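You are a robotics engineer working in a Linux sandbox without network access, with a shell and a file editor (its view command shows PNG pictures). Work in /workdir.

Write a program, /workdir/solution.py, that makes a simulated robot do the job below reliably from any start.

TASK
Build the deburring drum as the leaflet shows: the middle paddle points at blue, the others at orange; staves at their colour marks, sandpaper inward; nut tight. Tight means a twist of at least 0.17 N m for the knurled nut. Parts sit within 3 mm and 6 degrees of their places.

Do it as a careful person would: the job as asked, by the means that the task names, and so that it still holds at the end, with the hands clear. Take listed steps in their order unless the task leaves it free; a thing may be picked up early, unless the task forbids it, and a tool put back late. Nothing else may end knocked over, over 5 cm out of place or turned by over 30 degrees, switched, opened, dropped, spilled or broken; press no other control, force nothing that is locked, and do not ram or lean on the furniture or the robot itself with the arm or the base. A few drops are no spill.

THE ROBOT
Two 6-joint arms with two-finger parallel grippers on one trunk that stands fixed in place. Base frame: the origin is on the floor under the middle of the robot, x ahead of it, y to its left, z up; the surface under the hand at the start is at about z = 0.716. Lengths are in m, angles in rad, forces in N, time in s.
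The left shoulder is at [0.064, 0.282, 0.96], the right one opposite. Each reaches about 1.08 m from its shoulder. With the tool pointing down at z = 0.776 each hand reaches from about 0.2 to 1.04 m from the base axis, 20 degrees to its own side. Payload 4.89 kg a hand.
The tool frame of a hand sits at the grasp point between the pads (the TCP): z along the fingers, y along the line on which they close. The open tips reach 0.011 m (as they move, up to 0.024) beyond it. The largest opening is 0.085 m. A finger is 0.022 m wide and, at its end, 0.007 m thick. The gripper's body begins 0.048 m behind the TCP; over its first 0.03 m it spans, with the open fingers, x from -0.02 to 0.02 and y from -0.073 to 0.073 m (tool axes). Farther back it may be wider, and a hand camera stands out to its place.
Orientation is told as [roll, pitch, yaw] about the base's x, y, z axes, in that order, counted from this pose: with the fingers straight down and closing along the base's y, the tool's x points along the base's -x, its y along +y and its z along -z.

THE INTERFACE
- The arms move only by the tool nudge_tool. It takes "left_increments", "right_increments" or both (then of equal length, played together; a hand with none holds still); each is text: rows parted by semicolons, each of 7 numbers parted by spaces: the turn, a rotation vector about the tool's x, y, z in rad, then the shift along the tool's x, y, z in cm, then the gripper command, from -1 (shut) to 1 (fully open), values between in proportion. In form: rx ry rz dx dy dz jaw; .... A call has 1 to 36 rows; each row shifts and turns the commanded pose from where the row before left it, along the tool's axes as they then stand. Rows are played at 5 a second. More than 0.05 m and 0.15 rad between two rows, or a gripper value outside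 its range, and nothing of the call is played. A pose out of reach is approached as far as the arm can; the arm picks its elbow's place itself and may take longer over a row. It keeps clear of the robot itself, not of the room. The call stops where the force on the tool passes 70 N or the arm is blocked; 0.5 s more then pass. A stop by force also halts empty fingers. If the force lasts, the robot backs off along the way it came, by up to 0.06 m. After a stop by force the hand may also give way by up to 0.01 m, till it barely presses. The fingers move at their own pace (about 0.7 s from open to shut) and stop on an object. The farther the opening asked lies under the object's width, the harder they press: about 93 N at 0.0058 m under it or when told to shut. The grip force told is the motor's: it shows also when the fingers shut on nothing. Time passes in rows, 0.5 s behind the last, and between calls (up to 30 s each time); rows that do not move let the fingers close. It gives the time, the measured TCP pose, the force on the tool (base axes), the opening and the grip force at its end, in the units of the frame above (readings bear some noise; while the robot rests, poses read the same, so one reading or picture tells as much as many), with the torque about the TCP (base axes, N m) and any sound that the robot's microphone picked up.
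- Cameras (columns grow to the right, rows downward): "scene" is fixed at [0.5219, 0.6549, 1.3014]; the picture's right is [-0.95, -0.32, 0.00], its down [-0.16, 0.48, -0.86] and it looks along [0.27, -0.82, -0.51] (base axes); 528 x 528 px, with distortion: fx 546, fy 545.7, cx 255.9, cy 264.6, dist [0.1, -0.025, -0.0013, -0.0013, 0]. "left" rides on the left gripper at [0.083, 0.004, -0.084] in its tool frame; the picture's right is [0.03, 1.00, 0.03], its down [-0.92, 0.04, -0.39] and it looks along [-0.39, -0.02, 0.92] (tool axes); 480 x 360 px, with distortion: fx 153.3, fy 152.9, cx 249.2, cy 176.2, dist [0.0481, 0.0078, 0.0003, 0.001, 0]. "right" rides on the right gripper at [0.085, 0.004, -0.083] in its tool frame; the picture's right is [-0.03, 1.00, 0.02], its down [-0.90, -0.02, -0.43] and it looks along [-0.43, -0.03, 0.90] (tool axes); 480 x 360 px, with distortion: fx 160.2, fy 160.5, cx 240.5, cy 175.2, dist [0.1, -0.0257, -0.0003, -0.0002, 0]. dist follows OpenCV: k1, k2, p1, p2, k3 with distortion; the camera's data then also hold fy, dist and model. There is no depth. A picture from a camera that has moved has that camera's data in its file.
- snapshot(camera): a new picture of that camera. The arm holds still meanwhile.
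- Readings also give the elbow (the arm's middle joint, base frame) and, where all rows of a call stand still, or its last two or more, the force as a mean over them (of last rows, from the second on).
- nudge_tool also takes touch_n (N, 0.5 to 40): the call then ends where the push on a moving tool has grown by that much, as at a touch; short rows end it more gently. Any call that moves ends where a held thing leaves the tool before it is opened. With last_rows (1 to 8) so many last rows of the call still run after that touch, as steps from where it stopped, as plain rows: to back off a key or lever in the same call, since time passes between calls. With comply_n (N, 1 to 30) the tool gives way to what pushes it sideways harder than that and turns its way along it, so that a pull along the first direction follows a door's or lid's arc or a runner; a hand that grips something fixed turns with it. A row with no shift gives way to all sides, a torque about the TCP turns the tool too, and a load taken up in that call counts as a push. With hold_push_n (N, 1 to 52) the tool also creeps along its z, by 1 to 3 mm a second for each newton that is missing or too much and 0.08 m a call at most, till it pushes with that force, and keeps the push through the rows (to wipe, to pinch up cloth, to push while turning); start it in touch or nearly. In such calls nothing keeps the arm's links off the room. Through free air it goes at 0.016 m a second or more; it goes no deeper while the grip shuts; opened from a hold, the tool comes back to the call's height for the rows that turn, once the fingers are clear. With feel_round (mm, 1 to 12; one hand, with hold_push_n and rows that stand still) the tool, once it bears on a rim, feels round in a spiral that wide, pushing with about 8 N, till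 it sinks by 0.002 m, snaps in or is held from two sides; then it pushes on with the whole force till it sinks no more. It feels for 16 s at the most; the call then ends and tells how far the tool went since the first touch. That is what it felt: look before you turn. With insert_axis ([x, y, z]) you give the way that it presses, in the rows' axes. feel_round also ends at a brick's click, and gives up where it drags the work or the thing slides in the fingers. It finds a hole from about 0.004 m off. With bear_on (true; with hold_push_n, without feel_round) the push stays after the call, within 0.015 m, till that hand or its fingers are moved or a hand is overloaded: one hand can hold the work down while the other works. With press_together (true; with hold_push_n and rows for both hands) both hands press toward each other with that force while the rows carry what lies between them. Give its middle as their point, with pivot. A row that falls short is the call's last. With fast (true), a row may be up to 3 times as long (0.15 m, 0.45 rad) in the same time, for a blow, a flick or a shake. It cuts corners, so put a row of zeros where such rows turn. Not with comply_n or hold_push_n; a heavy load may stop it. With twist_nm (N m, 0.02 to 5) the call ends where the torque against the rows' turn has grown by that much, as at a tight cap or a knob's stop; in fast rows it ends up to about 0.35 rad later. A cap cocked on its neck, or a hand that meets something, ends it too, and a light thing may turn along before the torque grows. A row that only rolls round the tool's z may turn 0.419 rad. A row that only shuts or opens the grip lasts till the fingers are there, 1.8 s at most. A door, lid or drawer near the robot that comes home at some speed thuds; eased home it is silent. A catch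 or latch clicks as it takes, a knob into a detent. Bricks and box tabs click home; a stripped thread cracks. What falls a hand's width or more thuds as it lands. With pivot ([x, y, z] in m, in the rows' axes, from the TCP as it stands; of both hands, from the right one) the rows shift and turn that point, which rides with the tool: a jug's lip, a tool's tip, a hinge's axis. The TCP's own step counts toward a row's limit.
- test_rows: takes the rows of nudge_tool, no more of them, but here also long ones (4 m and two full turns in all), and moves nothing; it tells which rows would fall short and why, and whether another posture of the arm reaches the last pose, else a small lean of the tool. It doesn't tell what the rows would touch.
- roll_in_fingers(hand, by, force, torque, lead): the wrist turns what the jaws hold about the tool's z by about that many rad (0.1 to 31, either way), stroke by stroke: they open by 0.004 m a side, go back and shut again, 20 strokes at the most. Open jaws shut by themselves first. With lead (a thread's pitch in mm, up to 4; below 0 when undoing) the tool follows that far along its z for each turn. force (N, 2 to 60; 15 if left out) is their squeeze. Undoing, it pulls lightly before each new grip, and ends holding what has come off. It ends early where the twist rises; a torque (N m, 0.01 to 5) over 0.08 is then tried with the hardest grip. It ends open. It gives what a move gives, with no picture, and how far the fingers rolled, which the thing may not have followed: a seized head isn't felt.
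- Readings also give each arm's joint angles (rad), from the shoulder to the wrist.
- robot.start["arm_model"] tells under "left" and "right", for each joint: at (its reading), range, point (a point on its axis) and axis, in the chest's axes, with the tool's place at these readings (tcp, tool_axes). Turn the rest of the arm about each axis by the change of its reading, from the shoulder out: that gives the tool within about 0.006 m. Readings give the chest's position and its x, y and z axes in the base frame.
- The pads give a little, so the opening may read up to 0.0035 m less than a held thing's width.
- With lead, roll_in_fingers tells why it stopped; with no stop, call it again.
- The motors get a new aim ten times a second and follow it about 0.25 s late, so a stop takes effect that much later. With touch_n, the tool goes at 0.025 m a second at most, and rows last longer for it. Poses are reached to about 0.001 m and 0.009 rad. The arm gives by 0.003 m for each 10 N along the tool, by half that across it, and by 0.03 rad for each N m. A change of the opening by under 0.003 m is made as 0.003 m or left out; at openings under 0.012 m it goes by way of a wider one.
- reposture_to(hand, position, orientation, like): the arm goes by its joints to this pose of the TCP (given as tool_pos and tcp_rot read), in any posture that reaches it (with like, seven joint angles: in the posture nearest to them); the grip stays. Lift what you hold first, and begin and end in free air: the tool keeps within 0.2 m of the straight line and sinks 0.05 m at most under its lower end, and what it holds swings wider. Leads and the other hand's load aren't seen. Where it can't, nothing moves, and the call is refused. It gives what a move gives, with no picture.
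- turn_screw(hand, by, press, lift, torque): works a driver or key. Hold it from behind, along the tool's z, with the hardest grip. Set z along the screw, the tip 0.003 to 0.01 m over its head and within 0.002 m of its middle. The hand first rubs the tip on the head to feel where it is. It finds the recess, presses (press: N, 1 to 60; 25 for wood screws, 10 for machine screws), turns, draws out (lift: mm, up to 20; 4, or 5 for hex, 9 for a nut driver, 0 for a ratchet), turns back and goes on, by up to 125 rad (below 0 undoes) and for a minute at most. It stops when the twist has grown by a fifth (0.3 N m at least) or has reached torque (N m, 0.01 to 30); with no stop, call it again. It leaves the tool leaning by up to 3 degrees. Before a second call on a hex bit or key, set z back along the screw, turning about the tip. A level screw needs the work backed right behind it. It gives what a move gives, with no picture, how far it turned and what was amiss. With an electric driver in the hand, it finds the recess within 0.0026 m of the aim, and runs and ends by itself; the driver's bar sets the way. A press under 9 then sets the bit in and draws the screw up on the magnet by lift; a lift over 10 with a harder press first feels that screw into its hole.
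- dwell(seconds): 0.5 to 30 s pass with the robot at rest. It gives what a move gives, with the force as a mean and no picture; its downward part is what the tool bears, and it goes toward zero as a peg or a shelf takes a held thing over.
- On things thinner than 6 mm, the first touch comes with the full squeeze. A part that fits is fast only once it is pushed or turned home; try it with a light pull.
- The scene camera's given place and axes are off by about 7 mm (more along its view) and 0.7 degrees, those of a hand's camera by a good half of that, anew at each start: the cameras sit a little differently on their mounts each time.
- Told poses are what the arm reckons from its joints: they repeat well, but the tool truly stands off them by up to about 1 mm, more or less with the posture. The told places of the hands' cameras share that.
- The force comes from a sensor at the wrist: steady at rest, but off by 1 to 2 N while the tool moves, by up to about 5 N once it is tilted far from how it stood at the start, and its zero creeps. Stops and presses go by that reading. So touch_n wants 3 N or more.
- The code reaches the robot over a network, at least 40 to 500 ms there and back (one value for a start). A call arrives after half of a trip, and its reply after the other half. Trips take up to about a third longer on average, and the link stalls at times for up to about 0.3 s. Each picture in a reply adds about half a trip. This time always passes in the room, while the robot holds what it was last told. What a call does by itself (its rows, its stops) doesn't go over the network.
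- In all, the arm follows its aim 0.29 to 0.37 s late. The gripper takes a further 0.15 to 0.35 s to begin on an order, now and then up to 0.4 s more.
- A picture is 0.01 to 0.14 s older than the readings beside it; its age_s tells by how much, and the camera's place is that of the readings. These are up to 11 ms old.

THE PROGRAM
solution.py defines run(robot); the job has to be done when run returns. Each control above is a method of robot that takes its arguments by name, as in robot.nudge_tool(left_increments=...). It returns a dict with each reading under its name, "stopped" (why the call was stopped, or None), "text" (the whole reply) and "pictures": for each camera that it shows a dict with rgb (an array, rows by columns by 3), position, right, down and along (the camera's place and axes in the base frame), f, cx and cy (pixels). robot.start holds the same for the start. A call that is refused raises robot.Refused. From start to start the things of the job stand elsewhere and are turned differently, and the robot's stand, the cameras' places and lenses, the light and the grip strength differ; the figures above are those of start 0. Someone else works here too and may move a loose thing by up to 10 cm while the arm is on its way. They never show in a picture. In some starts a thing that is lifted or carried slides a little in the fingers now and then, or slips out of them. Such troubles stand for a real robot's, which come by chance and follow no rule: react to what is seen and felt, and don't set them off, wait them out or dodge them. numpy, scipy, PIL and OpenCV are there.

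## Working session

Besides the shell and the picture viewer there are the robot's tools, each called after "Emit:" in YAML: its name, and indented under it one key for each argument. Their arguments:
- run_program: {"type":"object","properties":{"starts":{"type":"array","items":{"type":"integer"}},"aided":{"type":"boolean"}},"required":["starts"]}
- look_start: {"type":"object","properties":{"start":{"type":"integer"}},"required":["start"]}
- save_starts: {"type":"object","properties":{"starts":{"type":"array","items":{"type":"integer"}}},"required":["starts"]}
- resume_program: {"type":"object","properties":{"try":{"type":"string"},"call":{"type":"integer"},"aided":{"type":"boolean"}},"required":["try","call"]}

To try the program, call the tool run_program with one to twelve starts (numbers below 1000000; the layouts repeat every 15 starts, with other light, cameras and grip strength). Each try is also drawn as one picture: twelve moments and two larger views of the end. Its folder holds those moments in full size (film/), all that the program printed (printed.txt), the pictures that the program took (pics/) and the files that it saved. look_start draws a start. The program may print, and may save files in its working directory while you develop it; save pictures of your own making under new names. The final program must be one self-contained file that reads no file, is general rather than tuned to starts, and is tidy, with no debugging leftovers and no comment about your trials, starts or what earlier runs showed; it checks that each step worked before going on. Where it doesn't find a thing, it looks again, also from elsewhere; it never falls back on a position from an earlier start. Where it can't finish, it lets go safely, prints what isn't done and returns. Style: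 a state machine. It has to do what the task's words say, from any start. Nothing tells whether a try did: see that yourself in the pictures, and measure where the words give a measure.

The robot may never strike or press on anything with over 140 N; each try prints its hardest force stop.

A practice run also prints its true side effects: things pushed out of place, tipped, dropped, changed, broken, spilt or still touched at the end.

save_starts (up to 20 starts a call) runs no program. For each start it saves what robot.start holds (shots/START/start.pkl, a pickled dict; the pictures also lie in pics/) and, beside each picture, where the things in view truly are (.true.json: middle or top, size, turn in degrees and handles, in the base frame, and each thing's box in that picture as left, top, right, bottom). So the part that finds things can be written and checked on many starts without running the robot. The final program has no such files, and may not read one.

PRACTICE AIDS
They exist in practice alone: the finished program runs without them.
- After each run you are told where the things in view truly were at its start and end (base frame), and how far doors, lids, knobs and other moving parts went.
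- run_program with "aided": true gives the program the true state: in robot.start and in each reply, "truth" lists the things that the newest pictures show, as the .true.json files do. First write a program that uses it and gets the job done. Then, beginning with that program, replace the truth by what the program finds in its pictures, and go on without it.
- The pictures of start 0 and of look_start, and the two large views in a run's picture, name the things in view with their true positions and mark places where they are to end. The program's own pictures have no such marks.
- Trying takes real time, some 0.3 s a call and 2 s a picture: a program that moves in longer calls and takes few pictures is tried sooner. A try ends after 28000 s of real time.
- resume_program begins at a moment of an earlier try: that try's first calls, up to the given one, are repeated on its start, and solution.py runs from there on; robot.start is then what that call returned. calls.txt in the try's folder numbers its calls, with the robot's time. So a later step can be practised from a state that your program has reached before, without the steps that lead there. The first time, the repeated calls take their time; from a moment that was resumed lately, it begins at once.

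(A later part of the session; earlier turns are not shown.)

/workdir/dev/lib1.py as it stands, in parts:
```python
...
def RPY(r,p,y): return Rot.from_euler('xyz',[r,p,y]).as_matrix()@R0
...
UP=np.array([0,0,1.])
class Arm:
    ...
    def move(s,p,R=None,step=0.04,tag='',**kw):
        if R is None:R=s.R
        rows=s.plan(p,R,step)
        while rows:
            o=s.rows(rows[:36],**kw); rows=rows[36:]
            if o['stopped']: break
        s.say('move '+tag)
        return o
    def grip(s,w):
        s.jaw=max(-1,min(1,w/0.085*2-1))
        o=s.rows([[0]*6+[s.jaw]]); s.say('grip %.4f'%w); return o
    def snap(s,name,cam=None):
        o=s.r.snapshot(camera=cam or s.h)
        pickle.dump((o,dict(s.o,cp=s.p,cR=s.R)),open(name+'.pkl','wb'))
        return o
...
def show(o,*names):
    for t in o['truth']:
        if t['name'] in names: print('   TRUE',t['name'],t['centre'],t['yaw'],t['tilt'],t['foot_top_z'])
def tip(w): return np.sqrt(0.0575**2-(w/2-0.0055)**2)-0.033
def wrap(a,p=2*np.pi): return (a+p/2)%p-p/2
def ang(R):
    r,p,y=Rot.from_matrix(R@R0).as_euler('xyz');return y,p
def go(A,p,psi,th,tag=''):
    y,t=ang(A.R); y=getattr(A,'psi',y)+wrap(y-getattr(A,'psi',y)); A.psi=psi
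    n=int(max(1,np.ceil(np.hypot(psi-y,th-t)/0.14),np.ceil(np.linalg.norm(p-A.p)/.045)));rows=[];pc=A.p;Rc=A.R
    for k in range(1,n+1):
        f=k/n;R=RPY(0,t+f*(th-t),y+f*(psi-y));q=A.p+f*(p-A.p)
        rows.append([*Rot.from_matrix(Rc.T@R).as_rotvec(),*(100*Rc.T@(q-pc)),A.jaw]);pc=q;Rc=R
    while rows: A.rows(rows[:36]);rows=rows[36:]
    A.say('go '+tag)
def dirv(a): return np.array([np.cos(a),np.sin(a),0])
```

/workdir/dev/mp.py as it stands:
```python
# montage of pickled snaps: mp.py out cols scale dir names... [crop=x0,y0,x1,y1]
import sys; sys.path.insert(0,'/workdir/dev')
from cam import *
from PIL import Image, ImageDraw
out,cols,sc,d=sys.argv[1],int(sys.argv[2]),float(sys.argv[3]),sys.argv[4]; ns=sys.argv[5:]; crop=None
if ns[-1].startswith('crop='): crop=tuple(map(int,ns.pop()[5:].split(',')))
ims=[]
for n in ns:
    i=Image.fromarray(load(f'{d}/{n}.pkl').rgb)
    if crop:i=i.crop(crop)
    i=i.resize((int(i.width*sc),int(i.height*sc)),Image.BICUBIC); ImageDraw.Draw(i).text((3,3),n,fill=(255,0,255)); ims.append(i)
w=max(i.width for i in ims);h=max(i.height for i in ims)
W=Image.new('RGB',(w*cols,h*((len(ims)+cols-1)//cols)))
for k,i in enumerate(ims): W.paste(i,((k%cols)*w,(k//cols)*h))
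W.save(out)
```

```bash
cd /workdir; sed "s/err \[[^]]*\] \[[^]]*\]//" runs/009_start7/printed.txt | cut -c1-170 | grep "PLAN\|DEPTH\|stopped\|heard\|grip 0.0000\|TRUE"; python3 dev/mp.py v/a.png 4 1.6 runs/009_start7 g0 h0 g1 h1 h4 h5 k5 u crop=90,40,390,320
```

```text
PLAN (np.float64(0.7791048623570698), np.float64(1.3264502315156907), np.float64(-2.460914245312004), np.float64(0.4363323129985824))
grip 0.0000 t 149.6 p [698.4 153.2 820.9]  w 0.0063 53.6 F [ 0.6 -0.4  1. ] [ 0.1   0.02 -0.01] {}
move IN t 168.2 p [747.5   0.7 820.5]  w 0.0063 53.5 F [-0.6 -0.2 -0.2] [ 0.   -0.08  0.02] {'stopped': 'stopped in row 7 the force on the tool changed by as much as w'}
DEPTH [-1.182 -0.198 15.635]
PLAN (np.float64(0.7659316662933257), np.float64(1.3089969389957468), np.float64(-0.36651914291880916), np.float64(-0.4363323129985824))
grip 0.0000 t 184.3 p [745.9 114.5 820.5]  w 0.0063 53.7 F [-0.3  1.1 -0.6] [-0.14 -0.06 -0.02] {}
move IN t 199.6 p [757.6 -69.1 820.7]  w 0.0063 53.7 F [-0.2 -1.1 -1.2] [ 0.06 -0.06  0.08] {'stopped': 'stopped in row 6 the force on the tool changed by as much as w'}
DEPTH [-0.227 -0.201 15.435]
PLAN (np.float64(0.8318494598964983), np.float64(-1.8151424220741024), np.float64(1.7278759594743858), np.float64(0.4363323129985824))
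grip 0.0000 t 213.1 p [818.4 178.7 819.6]  w 0.0063 53.2 F [-0.2  1.2 -0.1] [-0.17 -0.05 -0.01] {}
move IN t 226.2 p [819.4 147.8 835.6]  w 0.0063 53.2 F [-0.4  2.3  0.5] [-0.26 -0.03  0.07] {'stopped': 'stopped in row 4 the force on the tool changed by as much as w'}
DEPTH [  13.617 -155.846    0.535]
PLAN (np.float64(0.7456034383406274), np.float64(1.3264502315156907), np.float64(-0.36651914291880916), np.float64(-0.4363323129985824))
move  t 237.4 p [789.1 193.8 800.7]  w 0.02 0.1 F [-0.4  1.4 -0.4] [-0.19 -0.04 -0.04] {'stopped': 'stopped in row 3 the force on the tool passed its limit at 70 ', 'stop
move IN t 240.8 p [795.  140.8 813. ]  w 0.02 0.1 F [0.4 1.9 0.2] [-0.19  0.01  0.02] {'stopped': 'stopped in row 13 the force on the tool changed by as much as ', 'stops
grip 0.0000 t 242.4 p [794.4 140.2 811.9]  w 0.0 44.4 F [-0.5  1.4 -1.1] [-0.14 -0.09 -0.03] {'stops so far': '1, the hardest at 70 N'}
DEPTH [ 0.335  0.856 20.535]
PLAN (np.float64(0.7524984546802569), np.float64(1.3264502315156907), np.float64(1.7278759594743858), np.float64(0.4363323129985824))
grip 0.0000 t 272.1 p [717.9 231.2 820.4]  w 0.0063 53.3 F [0.4 0.  0. ] [ 0.02  0.05 -0.01] {'stops so far': '1, the hardest at 70 N'}
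move IN t 287.1 p [737.3 -23.9 836.1]  w 0.0063 53.6 F [ 0.  -1.4  0.8] [0.17 0.   0.03] {'stopped': 'stopped in row 4 the force on the tool changed by as much as w', 'st
DEPTH [-0.088  0.68   0.035]
PLAN (np.float64(0.8737567260673046), np.float64(1.3264502315156907), np.float64(0.6806784082777891), np.float64(-0.4363323129985824))
grip 0.0000 t 299.2 p [763.3 191.7 820.8]  w 0.0063 53.4 F [-0.5  1.3 -1. ] [-0.14 -0.14 -0.03] {'stops so far': '1, the hardest at 70 N'}
move IN t 312.9 p [807.7 -75.2 836.5]  w 0.0063 53.7 F [-0.1  0.5 -0.7] [-0.06 -0.07 -0.01] {'stopped': 'stopped in row 4 the force on the tool changed by as much as w', 
DEPTH [-0.338  0.319 -0.365]
   TRUE drum base [0.788, -0.029, 0.794] 158.0 0 [0.713, 0.876]
   TRUE sanding stave [0.77, -0.074, 0.765] 159.0 0 [0.718, 0.811]
   TRUE sanding stave [0.912, -0.052, 0.716] 14.0 90 [0.713, 0.719]
   TRUE sanding stave [0.758, 0.01, 0.765] 39.0 0 [0.718, 0.811]
   TRUE sanding stave [0.687, 0.016, 0.716] -12.0 90 [0.713, 0.719]
   TRUE sanding stave [0.83, 0.178, 0.737] 171.0 90 [0.734, 0.74]
   TRUE sanding stave [0.798, 0.108, 0.765] 76.0 0 [0.718, 0.811]
   TRUE drum paddle [0.784, -0.036, 0.789] 158.0 0 [0.778, 0.801]
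   TRUE drum paddle [0.796, -0.028, 0.745] -84.0 0 [0.734, 0.756]
   TRUE drum paddle [0.78, -0.031, 0.767] 104.0 0 [0.756, 0.778]
grip 0.0000 t 333.2 p [ 788.3 -297.6  750.6]  w 0.0314 55.2 F [-0.4 -0.2  4.8] [-0.32 -0.03 -0.01] {'stops so far': '1, the hardest at 70 N'}
```

View /workdir/v/a.png

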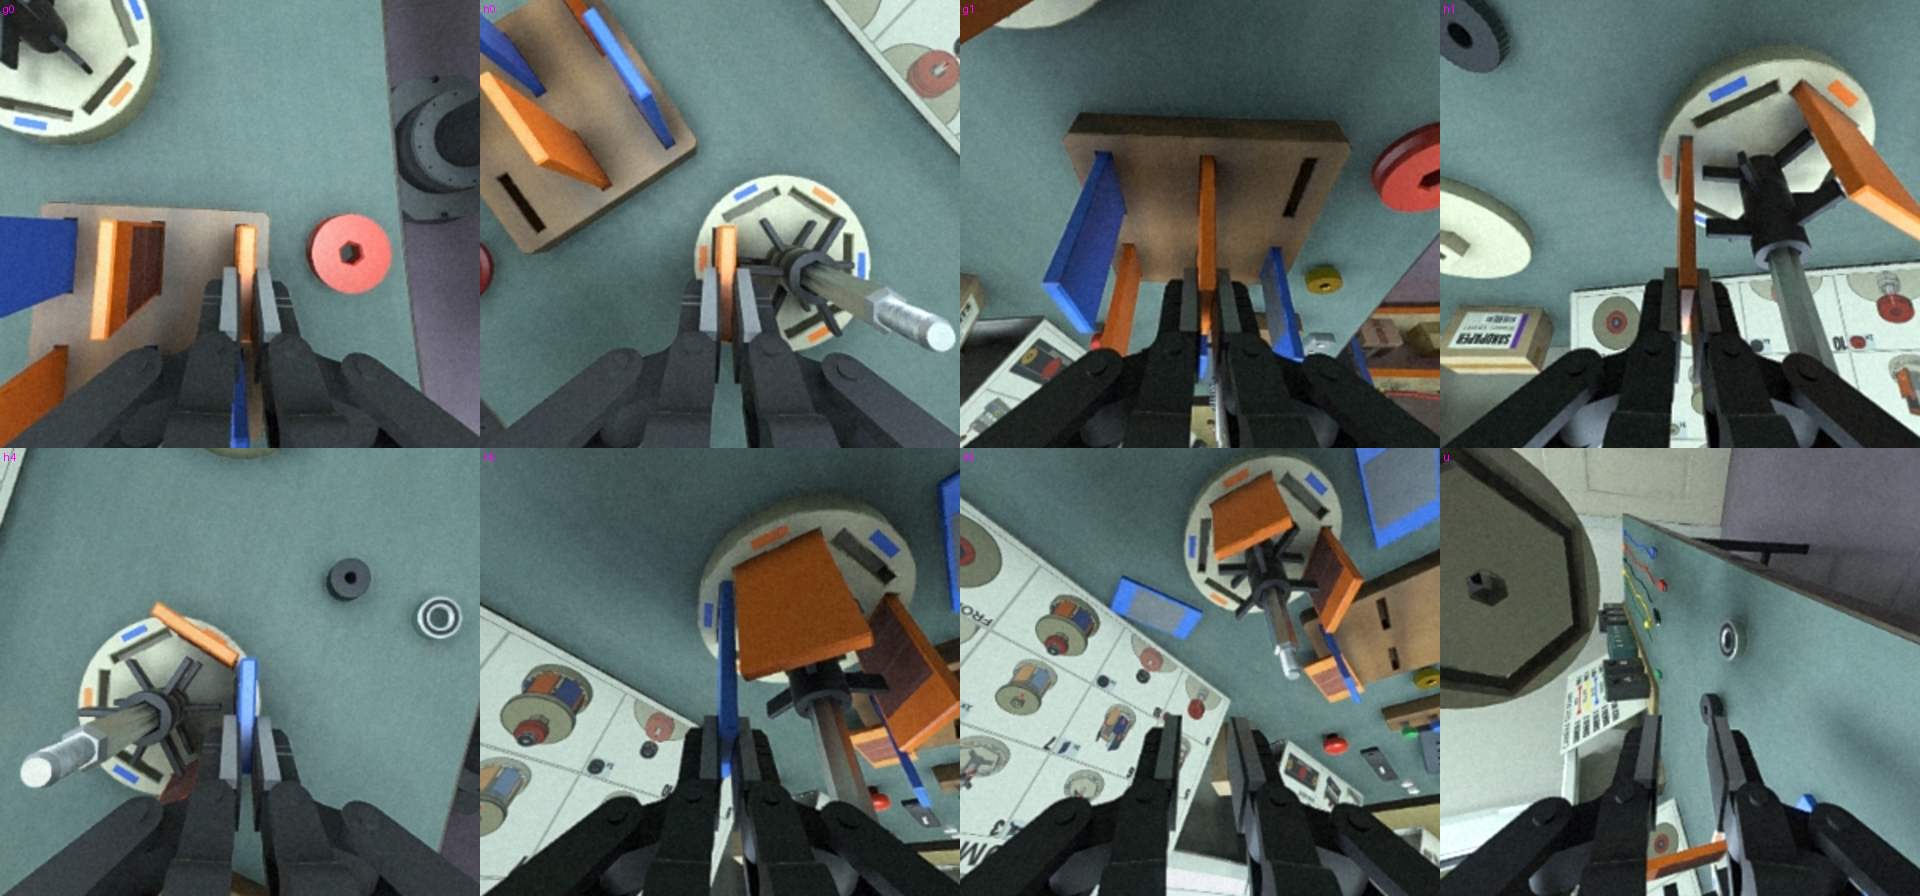

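```bash
cd /workdir; awk '/^PLAN/{n++} n==3' runs/009_start7/printed.txt | cut -c1-420 | sed -n '6,11p'; grep "passed its limit" runs/009_start7/printed.txt | cut -c100-500;  awk '/^PLAN/{n++} n==5' runs/009_start7/printed.txt | cut -c1-120 | sed -n '2,12p'; python3 dev/mp.py v/a.png 3 5 runs/009_start7 h1 h5 h0 crop=190,100,300,260;  python3 dev/mp.py v/b.png 1 3 runs/009_start7 u crop=0,0,240,240
```

```text
move  t 215.1 p [818.1 179.  849.5] err [-0.675 -0.065 -0.935] [-1.  4. -2.] w 0.0063 53.3 F [ 0.1  1.4 -1.7] [-0.13 -0.02  0.  ] {}
move  t 216.8 p [818.5 179.8 989.3] err [-0.275  0.735 -1.135] [-1.  5. -2.] w 0.0063 53.5 F [-0.1  1.5 -1.5] [-0.16 -0.03 -0.02] {}
go  t 218.6 p [818.9 148.  989. ] err [-14.117 156.046  -2.135] [    7.    -2. -2934.] w 0.0063 54.0 F [ 0.3  2.  -0.7] [-0.25  0.02  0.09] {'left hand out of reach, approached as far as the arm can': 'row 5 (row 5: joint 3 at its end (1 is at the shoulder); short by 0.005 m and 0.07 rad)'}
move  t 220.0 p [819.1 147.8 924.3] err [-13.917 155.846  -1.835] [    6.   -11. -2933.] w 0.0063 53.5 F [ 0.2  1.8 -0.6] [-0.24  0.    0.08] {}
move  t 224.4 p [819.4 148.1 838.9] err [-13.617 156.146  -1.235] [    5.   -10. -2933.] w 0.0063 53.8 F [-0.2  1.6  0.1] [-0.23 -0.07  0.04] {}
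move IN t 226.2 p [819.4 147.8 835.6] err [0. 0. 0.] [0. 0. 0.] w 0.0063 53.2 F [-0.4  2.3  0.5] [-0.26 -0.03  0.07] {'stopped': 'stopped in row 4 the force on the tool changed by as much as w'}
-0.04 -0.04] {'stopped': 'stopped in row 3 the force on the tool passed its limit at 70 ', 'stops so far': '1, the hardest at 70 N'}
go  t 267.1 p [718.3 231.3 940.4] err [ 0.075 -0.635 -0.035] [-5.  9.  4.] w 0.02 0.0 F [ 0.3 -0.2  0.2] [0.06 0.01 0.  
move  t 268.5 p [717.7 231.2 850. ] err [-0.525 -0.735 -0.435] [-3.  7. -1.] w 0.02 0.1 F [ 1.  -0.3  0.4] [ 0.07  0.11 
move IN t 270.5 p [717.9 231.2 820.5] err [-0.325 -0.735  0.065] [-3.  7. -1.] w 0.02 0.1 F [ 0.8 -0.1  0.5] [ 0.07  0.0
grip 0.0000 t 272.1 p [717.9 231.2 820.4] err [-0.325 -0.735 -0.035] [-2.  7.  1.] w 0.0063 53.3 F [0.4 0.  0. ] [ 0.02 
move  t 274.1 p [718.  231.2 849.9] err [-0.225 -0.735 -0.535] [-2.  7.  1.] w 0.0063 53.4 F [ 0.9 -0.4 -0.3] [ 0.07  0.
move  t 275.7 p [718.4 231.1 990.8] err [ 0.175 -0.835  0.365] [-2.  7.  1.] w 0.0063 53.4 F [ 0.  -1.  -0.4] [ 0.14 -0.
go  t 278.6 p [738.  -23.1 991. ] err [ 0.788  0.12  -0.135] [ 1.  4. -2.] w 0.0063 53.4 F [ 0.5 -1.4 -0.2] [ 0.19  0.07
move  t 280.7 p [737.8 -24.1 926.1] err [ 0.588 -0.88  -0.035] [ 1.  4. -2.] w 0.0063 53.5 F [ 0.7 -1.3 -0.3] [ 0.18  0.
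move  t 285.1 p [737.3 -24.3 841. ] err [ 0.088 -1.08   0.865] [ 1.  4. -2.] w 0.0063 53.3 F [ 0.  -1.6  0.5] [0.24 0.  
move IN t 287.1 p [737.3 -23.9 836.1] err [0. 0. 0.] [0. 0. 0.] w 0.0063 53.6 F [ 0.  -1.4  0.8] [0.17 0.   0.03] {'stop
DEPTH [-0.088  0.68   0.035]
```

View /workdir/v/a.png

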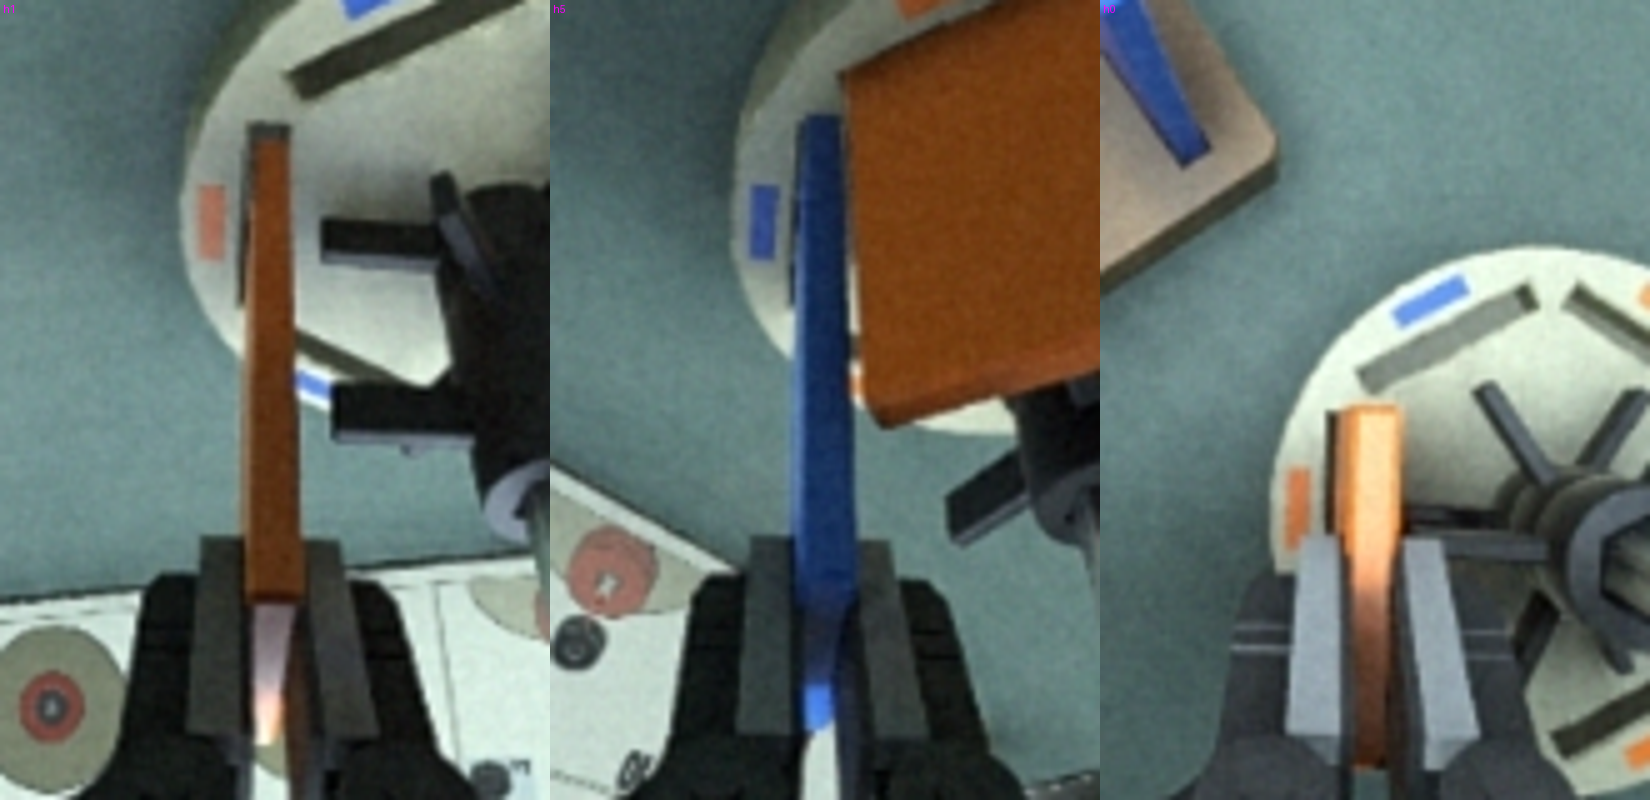

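View /workdir/v/b.png

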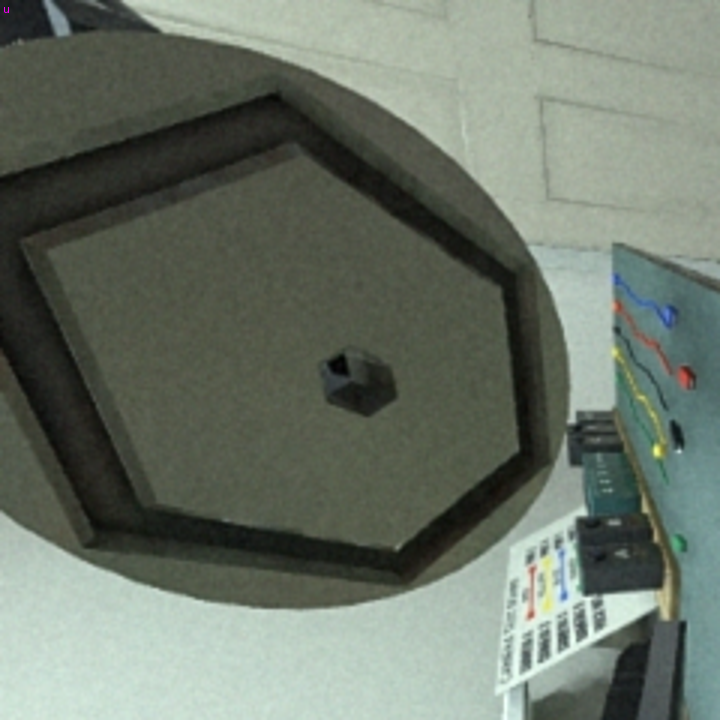

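```bash
cd /workdir
grep -n " 20[3-6]\.[0-9] s" runs/009_start7/calls.txt; cat > dev/e1.py <<'E'
def run(robot):
    A=Arm(robot,'right'); L=Arm(robot,'left'); s=1.06
    z0=0.7127; b=np.array([0.7875,-0.029,z0]); D=np.radians
    st=[(0.822,0.192,76,9),(0.802,0.113,76,69),(0.715,0.219,76,189),(0.768,0.205,-104,309)]
    L.grip(0.02)
    for k,(x,y,a,sl) in enumerate(st):
        best=None; sl-=0.7
        for sg in (1,-1):
            for th in (D(25),D(-25)):
                p1=D(a+90+sg*90);p2=D(sl+sg*90)
                p1=-0.2+wrap(p1+0.2);p2=-0.4+wrap(p2+0.4)
                w=b+0.0485*dirv(D(sl))+0.242*np.sin(th)*dirv(p2)
                c=np.linalg.norm(w[:2]-[.06,.42])+(abs(p1+.2)>2.8)+(abs(p2+.4)>2.8)+0.001*(th>0)
                if best is None or c<best[0]:best=(c,p1,p2,th)
        c,p1,p2,th=best;print('PLAN',best)
        def pose(c,psi):
            R=RPY(0,th,psi)
            return c+UP*(0.088*s-0.013)+np.sign(th)*0.003*dirv(psi)-R[:,2]*tip(0.006)
        g=pose(np.array([x,y,z0+.005*s]),p1)
        go(L,np.array([.72,.05,.99]),(p1+ang(L.R)[0])/2,th)
        go(L,g+UP*.12,p1,th);L.move(g+UP*.03);L.move(g,touch_n=5,step=.005,tag='IN');L.grip(0.0)
        L.move(g+UP*.03,step=.01);L.move(g+UP*.13)
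        go(L,np.array([.72,.05,.99]),(p1+p2)/2,th)
        t=pose(b+0.0485*dirv(D(sl))+UP*.021,p2)
        go(L,t+UP*.12,p2,th);L.move(t+UP*.09);L.move(t+UP*.004,touch_n=5,step=.005);L.snap('h%d'%k)
        offs=[(0,0),(1,0),(-1,0),(0,1),(0,-1),(1,1),(1,-1),(-1,1),(-1,-1),(2,0),(-2,0),(0,2),(0,-2)]
        def tryat(dr,dt):
            d=1e-3*(dr*dirv(D(sl))+dt*dirv(D(sl+90)))
            L.move(np.r_[L.p[:2],t[2]+.003]);L.move(t+d+UP*.003);e=L.mp-t
            L.move(L.p-UP*.009,touch_n=5,step=.002);ok=(t-L.mp)[2]>.004
            print('TRY',dr,dt,round(1e3*e@dirv(D(sl)),1),round(1e3*e@dirv(D(sl+90)),1),'depth',round((t-L.mp)[2]*1e3,1),L.F);return ok
        for dr,dt in offs:
            if tryat(dr,dt):break
        if k==0:
            for o in offs[1:]: tryat(dr+o[0],dt+o[1])
            for dr,dt in offs:
                if tryat(dr,dt):break
        L.move(L.p-UP*.02,touch_n=8,step=.004,tag='IN');print('DEPTH',(t-L.mp)*1e3)
        L.grip(0.014);L.move(t+UP*.10);L.grip(0.02);o=L.snap('k%d'%k);show(o,'drum base')
    show(o,'sanding stave','drum base','drum paddle')
    go(L,np.array([0.65,0.2,0.97]),L.psi,0);go(L,np.array([0.5,0.5,1.0]),0,0)
    print(' '*3000)
E
cat dev/lib1.py dev/e1.py > solution.py
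```

```text
136:136 204.1 s nudge_tool
137:137 204.3 s snapshot
```

Emit:
resume_program:
  try: "runs/009_start7"
  call: 136
  aided: true

```text
start 7: the program ran to its end; ended at 442 s after 161 calls; force stops 4, the hardest at 99 N; side effects: none; picture: runs/010_start7/film.png
truly, at the start (base frame, m): drum base middle [0.788, -0.113, 0.794], turned 113.0 degrees; sanding stave middle [0.749, 0.127, 0.765], turned -105.0 degrees; sanding stave middle [0.768, 0.205, 0.765], turned -104.0 degrees; sanding stave middle [0.695, 0.14, 0.765], turned -104.0 degrees; sanding stave middle [0.715, 0.219, 0.765], turned 76.0 degrees; sanding stave middle [0.822, 0.192, 0.765], turned 76.0 degrees; sanding stave middle [0.802, 0.113, 0.765], turned 76.0 degrees; drum paddle middle [0.59, -0.315, 0.724], turned 113.0 degrees; drum paddle middle [0.641, -0.031, 0.724], turned -49.0 degrees; drum paddle middle [0.608, -0.194, 0.724], turned 54.0 degrees; drum end disc middle [0.788, -0.296, 0.727], turned -7.0 degrees; ball bearing middle [0.595, -0.135, 0.717], turned 106.0 degrees; drive pulley middle [0.619, 0.152, 0.721], turned -90.0 degrees; knurled nut middle [0.673, -0.15, 0.721], turned -12.0 degrees; thumb nut middle [0.666, 0.275, 0.721], turned -131.0 degrees; thumb nut middle [0.752, 0.287, 0.721], turned -94.0 degrees
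truly, at the end (base frame, m): drum base middle [0.891, -0.052, 0.794], turned 125.0 degrees; sanding stave middle [0.851, -0.08, 0.765], turned 125.0 degrees; sanding stave middle [0.769, -0.054, 0.716], turned -46.0 degrees; sanding stave middle [0.887, -0.004, 0.765], turned 5.0 degrees; sanding stave middle [0.847, -0.031, 0.765], turned 65.0 degrees; sanding stave middle [0.935, -0.072, 0.765], turned -115.0 degrees; sanding stave middle [0.931, -0.024, 0.765], turned -55.0 degrees; drum paddle middle [0.885, -0.057, 0.789], turned 126.0 degrees; drum paddle middle [0.898, -0.056, 0.745], turned -121.0 degrees; drum paddle middle [0.884, -0.047, 0.767], turned 58.0 degrees; drum end disc middle [0.788, -0.296, 0.727], turned -7.0 degrees; ball bearing middle [0.595, -0.135, 0.717], turned 106.0 degrees; drive pulley middle [0.619, 0.152, 0.721], turned -90.0 degrees; knurled nut middle [0.673, -0.15, 0.721], turned -12.0 degrees; blue plug middle [0.536, -0.47, 0.717], turned -9.0 degrees; punch holder middle [0.678, 0.531, 0.718], turned -108.0 degrees
```

```bash
cd /workdir; sed "s/err \[[^]]*\] \[[^]]*\]//" runs/010_start7/printed.txt | cut -c1-170 | grep "TRY\|DEPTH\|reach\|heard\|TRUE"; tail -1 runs/010_start7/calls.txt
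```

```text
TRY 0 0 -0.0 0.3 depth 5.2 [ 0.9 -1.   0.3]
TRY 1 0 0.7 -0.1 depth 5.5 [ 0.2 -0.8 -0.2]
TRY -1 0 -1.0 0.7 depth 5.4 [ 0.8 -1.3 -0.5]
TRY 0 1 0.2 1.5 depth 5.3 [-0.4 -1.3 -0.2]
TRY 0 -1 -0.7 0.0 depth 4.8 [ 0.2 -0.8 -0.1]
TRY 1 1 0.2 1.9 depth 5.1 [ 0.1 -1.3 -0.3]
TRY 1 -1 0.9 0.8 depth 4.7 [-0.2 -1.6  0. ]
TRY -1 1 -1.3 3.0 depth 4.4 [ 0.5 -0.5 -0.6]
TRY -1 -1 -1.6 1.0 depth 4.8 [ 0.4 -0.8  0. ]
TRY 2 0 1.4 2.4 depth 4.4 [-0.3 -1.5  0.1]
TRY -2 0 -2.5 2.4 depth 0.1 [ 0.1 -0.8  0.4]
TRY 0 2 -0.1 1.6 depth 6.7 [ 0.7 -0.8 -0.2]
TRY 0 -2 -0.6 -1.4 depth 0.0 [-0.1 -1.1  1. ]
TRY 0 0 0.2 -0.2 depth 0.1 [ 0.  -1.4  0.8]
TRY 1 0 0.2 -0.4 depth 6.6 [-0.1 -1.2 -0.5]
DEPTH [-0.432 -0.607 16.135]
   TRUE drum base [0.787, -0.028, 0.794] 158.0 0 [0.713, 0.876]
TRY 0 0 0.2 -0.6 depth 6.0 [ 0.1 -0.9 -1.3]
DEPTH [-0.554 -0.008 15.635]
   TRUE drum base [0.788, -0.029, 0.794] 158.0 0 [0.713, 0.876]
TRY 0 0 0.4 0.3 depth 6.2 [ 0.  -1.3 -0.3]
DEPTH [ 0.284  0.29  15.535]
   TRUE drum base [0.788, -0.029, 0.794] 158.0 0 [0.713, 0.876]
TRY 0 0 3.9 -1.4 depth -66.6 [-0.5  0.1  0.1]
TRY 1 0 6.8 -3.2 depth -62.1 [-1.1 -0.2  0.5]
TRY -1 0 -1.3 -0.9 depth -3.6 [-3.8 -1.   0.8]
TRY 0 1 -1.2 0.6 depth -3.7 [-3.1 -0.5  0.7]
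TRY 0 -1 -0.4 0.6 depth -3.1 [-3.3  0.5  0.8]
TRY 1 1 0.2 0.6 depth -3.2 [-3.1  0.4  0.2]
TRY 1 -1 0.9 -0.7 depth -3.0 [-2.1 -0.4 -1.5]
TRY -1 1 -0.7 1.4 depth -3.3 [-1.4 -0.4 -1.1]
TRY -1 -1 -1.5 0.3 depth -2.2 [-3.3 -0.4 -1.1]
TRY 2 0 2.0 0.6 depth -4.2 [-3.1  0.  -1.1]
TRY -2 0 -1.7 0.6 depth -2.9 [-1.4 -0.8  0. ]
TRY 0 2 -0.5 1.8 depth -3.5 [-3.1 -0.3 -0.6]
TRY 0 -2 0.5 -1.3 depth -1.8 [-2.8 -0.4 -0.5]
DEPTH [ 1.097  1.476 -1.365]
   TRUE drum base [0.891, -0.052, 0.794] 125.0 0 [0.713, 0.876]
   TRUE drum base [0.891, -0.052, 0.794] 125.0 0 [0.713, 0.876]
   TRUE sanding stave [0.851, -0.08, 0.765] 125.0 0 [0.718, 0.811]
   TRUE sanding stave [0.769, -0.054, 0.716] -46.0 90 [0.713, 0.719]
   TRUE sanding stave [0.887, -0.004, 0.765] 5.0 0 [0.718, 0.811]
   TRUE sanding stave [0.847, -0.031, 0.765] 65.0 0 [0.718, 0.811]
   TRUE sanding stave [0.935, -0.072, 0.765] -115.0 0 [0.718, 0.811]
   TRUE sanding stave [0.931, -0.024, 0.765] -55.0 0 [0.718, 0.811]
   TRUE drum paddle [0.885, -0.057, 0.789] 126.0 0 [0.778, 0.801]
   TRUE drum paddle [0.898, -0.056, 0.745] -121.0 0 [0.734, 0.756]
   TRUE drum paddle [0.884, -0.047, 0.767] 58.0 0 [0.756, 0.778]
297 442.2 s nudge_tool
```

```bash
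cd /workdir && ls -la . dev runs
```

```text
.:
total 52
drwxr-xr-x  8 agent agent 4096 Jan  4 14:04 .
drwxr-xr-x 22 root  root  4096 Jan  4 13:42 ..
drwxr-xr-x  2 agent agent 4096 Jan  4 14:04 dev
drwxr-xr-x  2 agent agent 4096 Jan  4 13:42 pics
drwxr-xr-x 11 agent agent 4096 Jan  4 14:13 runs
drwxr-xr-x 22 agent agent 4096 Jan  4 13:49 shots
-rw-r--r--  1 agent agent  583 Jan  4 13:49 showtruth.py
-rw-r--r--  1 agent agent 5703 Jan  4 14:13 solution.py
drwxr-xr-x  3 agent agent 4096 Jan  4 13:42 start0
-rw-r--r--  1 agent agent  806 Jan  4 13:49 summ.py
drwxr-xr-x  2 agent agent 4096 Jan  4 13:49 v

dev:
total 76
drwxr-xr-x 2 agent agent 4096 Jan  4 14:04 .
drwxr-xr-x 8 agent agent 4096 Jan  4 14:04 ..
-rw-r--r-- 1 agent agent 2766 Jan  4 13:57 cal0.py
-rw-r--r-- 1 agent agent 2844 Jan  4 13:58 cal1.py
-rw-r--r-- 1 agent agent 1864 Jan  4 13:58 cal2.py
-rw-r--r-- 1 agent agent  928 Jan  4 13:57 cal7.npy
-rw-r--r-- 1 agent agent 1707 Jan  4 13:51 cam.py
-rw-r--r-- 1 agent agent 2323 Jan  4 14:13 e1.py
-rw-r--r-- 1 agent agent  915 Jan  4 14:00 j.py
-rw-r--r-- 1 agent agent 1308 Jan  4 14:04 j2.py
-rw-r--r-- 1 agent agent 1627 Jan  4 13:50 lib0.py
-rw-r--r-- 1 agent agent 3380 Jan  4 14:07 lib1.py
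-rw-r--r-- 1 agent agent  176 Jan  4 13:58 m7.npy
-rw-r--r-- 1 agent agent  423 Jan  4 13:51 mont.py
-rw-r--r-- 1 agent agent  769 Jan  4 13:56 mp.py
-rw-r--r-- 1 agent agent  636 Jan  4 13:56 r1.py
-rw-r--r-- 1 agent agent  950 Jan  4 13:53 reach.py
-rw-r--r-- 1 agent agent  822 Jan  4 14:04 shapes.py
-rw-r--r-- 1 agent agent 1248 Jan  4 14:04 t.py

runs:
total 44
drwxr-xr-x 11 agent agent 4096 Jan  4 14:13 .
drwxr-xr-x  8 agent agent 4096 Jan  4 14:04 ..
drwxr-xr-x  3 agent agent 4096 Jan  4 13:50 002_start7
drwxr-xr-x  4 agent agent 4096 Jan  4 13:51 003_start7
drwxr-xr-x  4 agent agent 4096 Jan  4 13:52 004_start7
drwxr-xr-x  4 agent agent 4096 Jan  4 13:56 005_start7
drwxr-xr-x  4 agent agent 4096 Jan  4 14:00 006_start7
drwxr-xr-x  4 agent agent 4096 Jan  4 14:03 007_start7
drwxr-xr-x  4 agent agent 4096 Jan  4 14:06 008_start7
drwxr-xr-x  4 agent agent 4096 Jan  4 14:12 009_start7
drwxr-xr-x  4 agent agent 4096 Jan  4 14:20 010_start7
```

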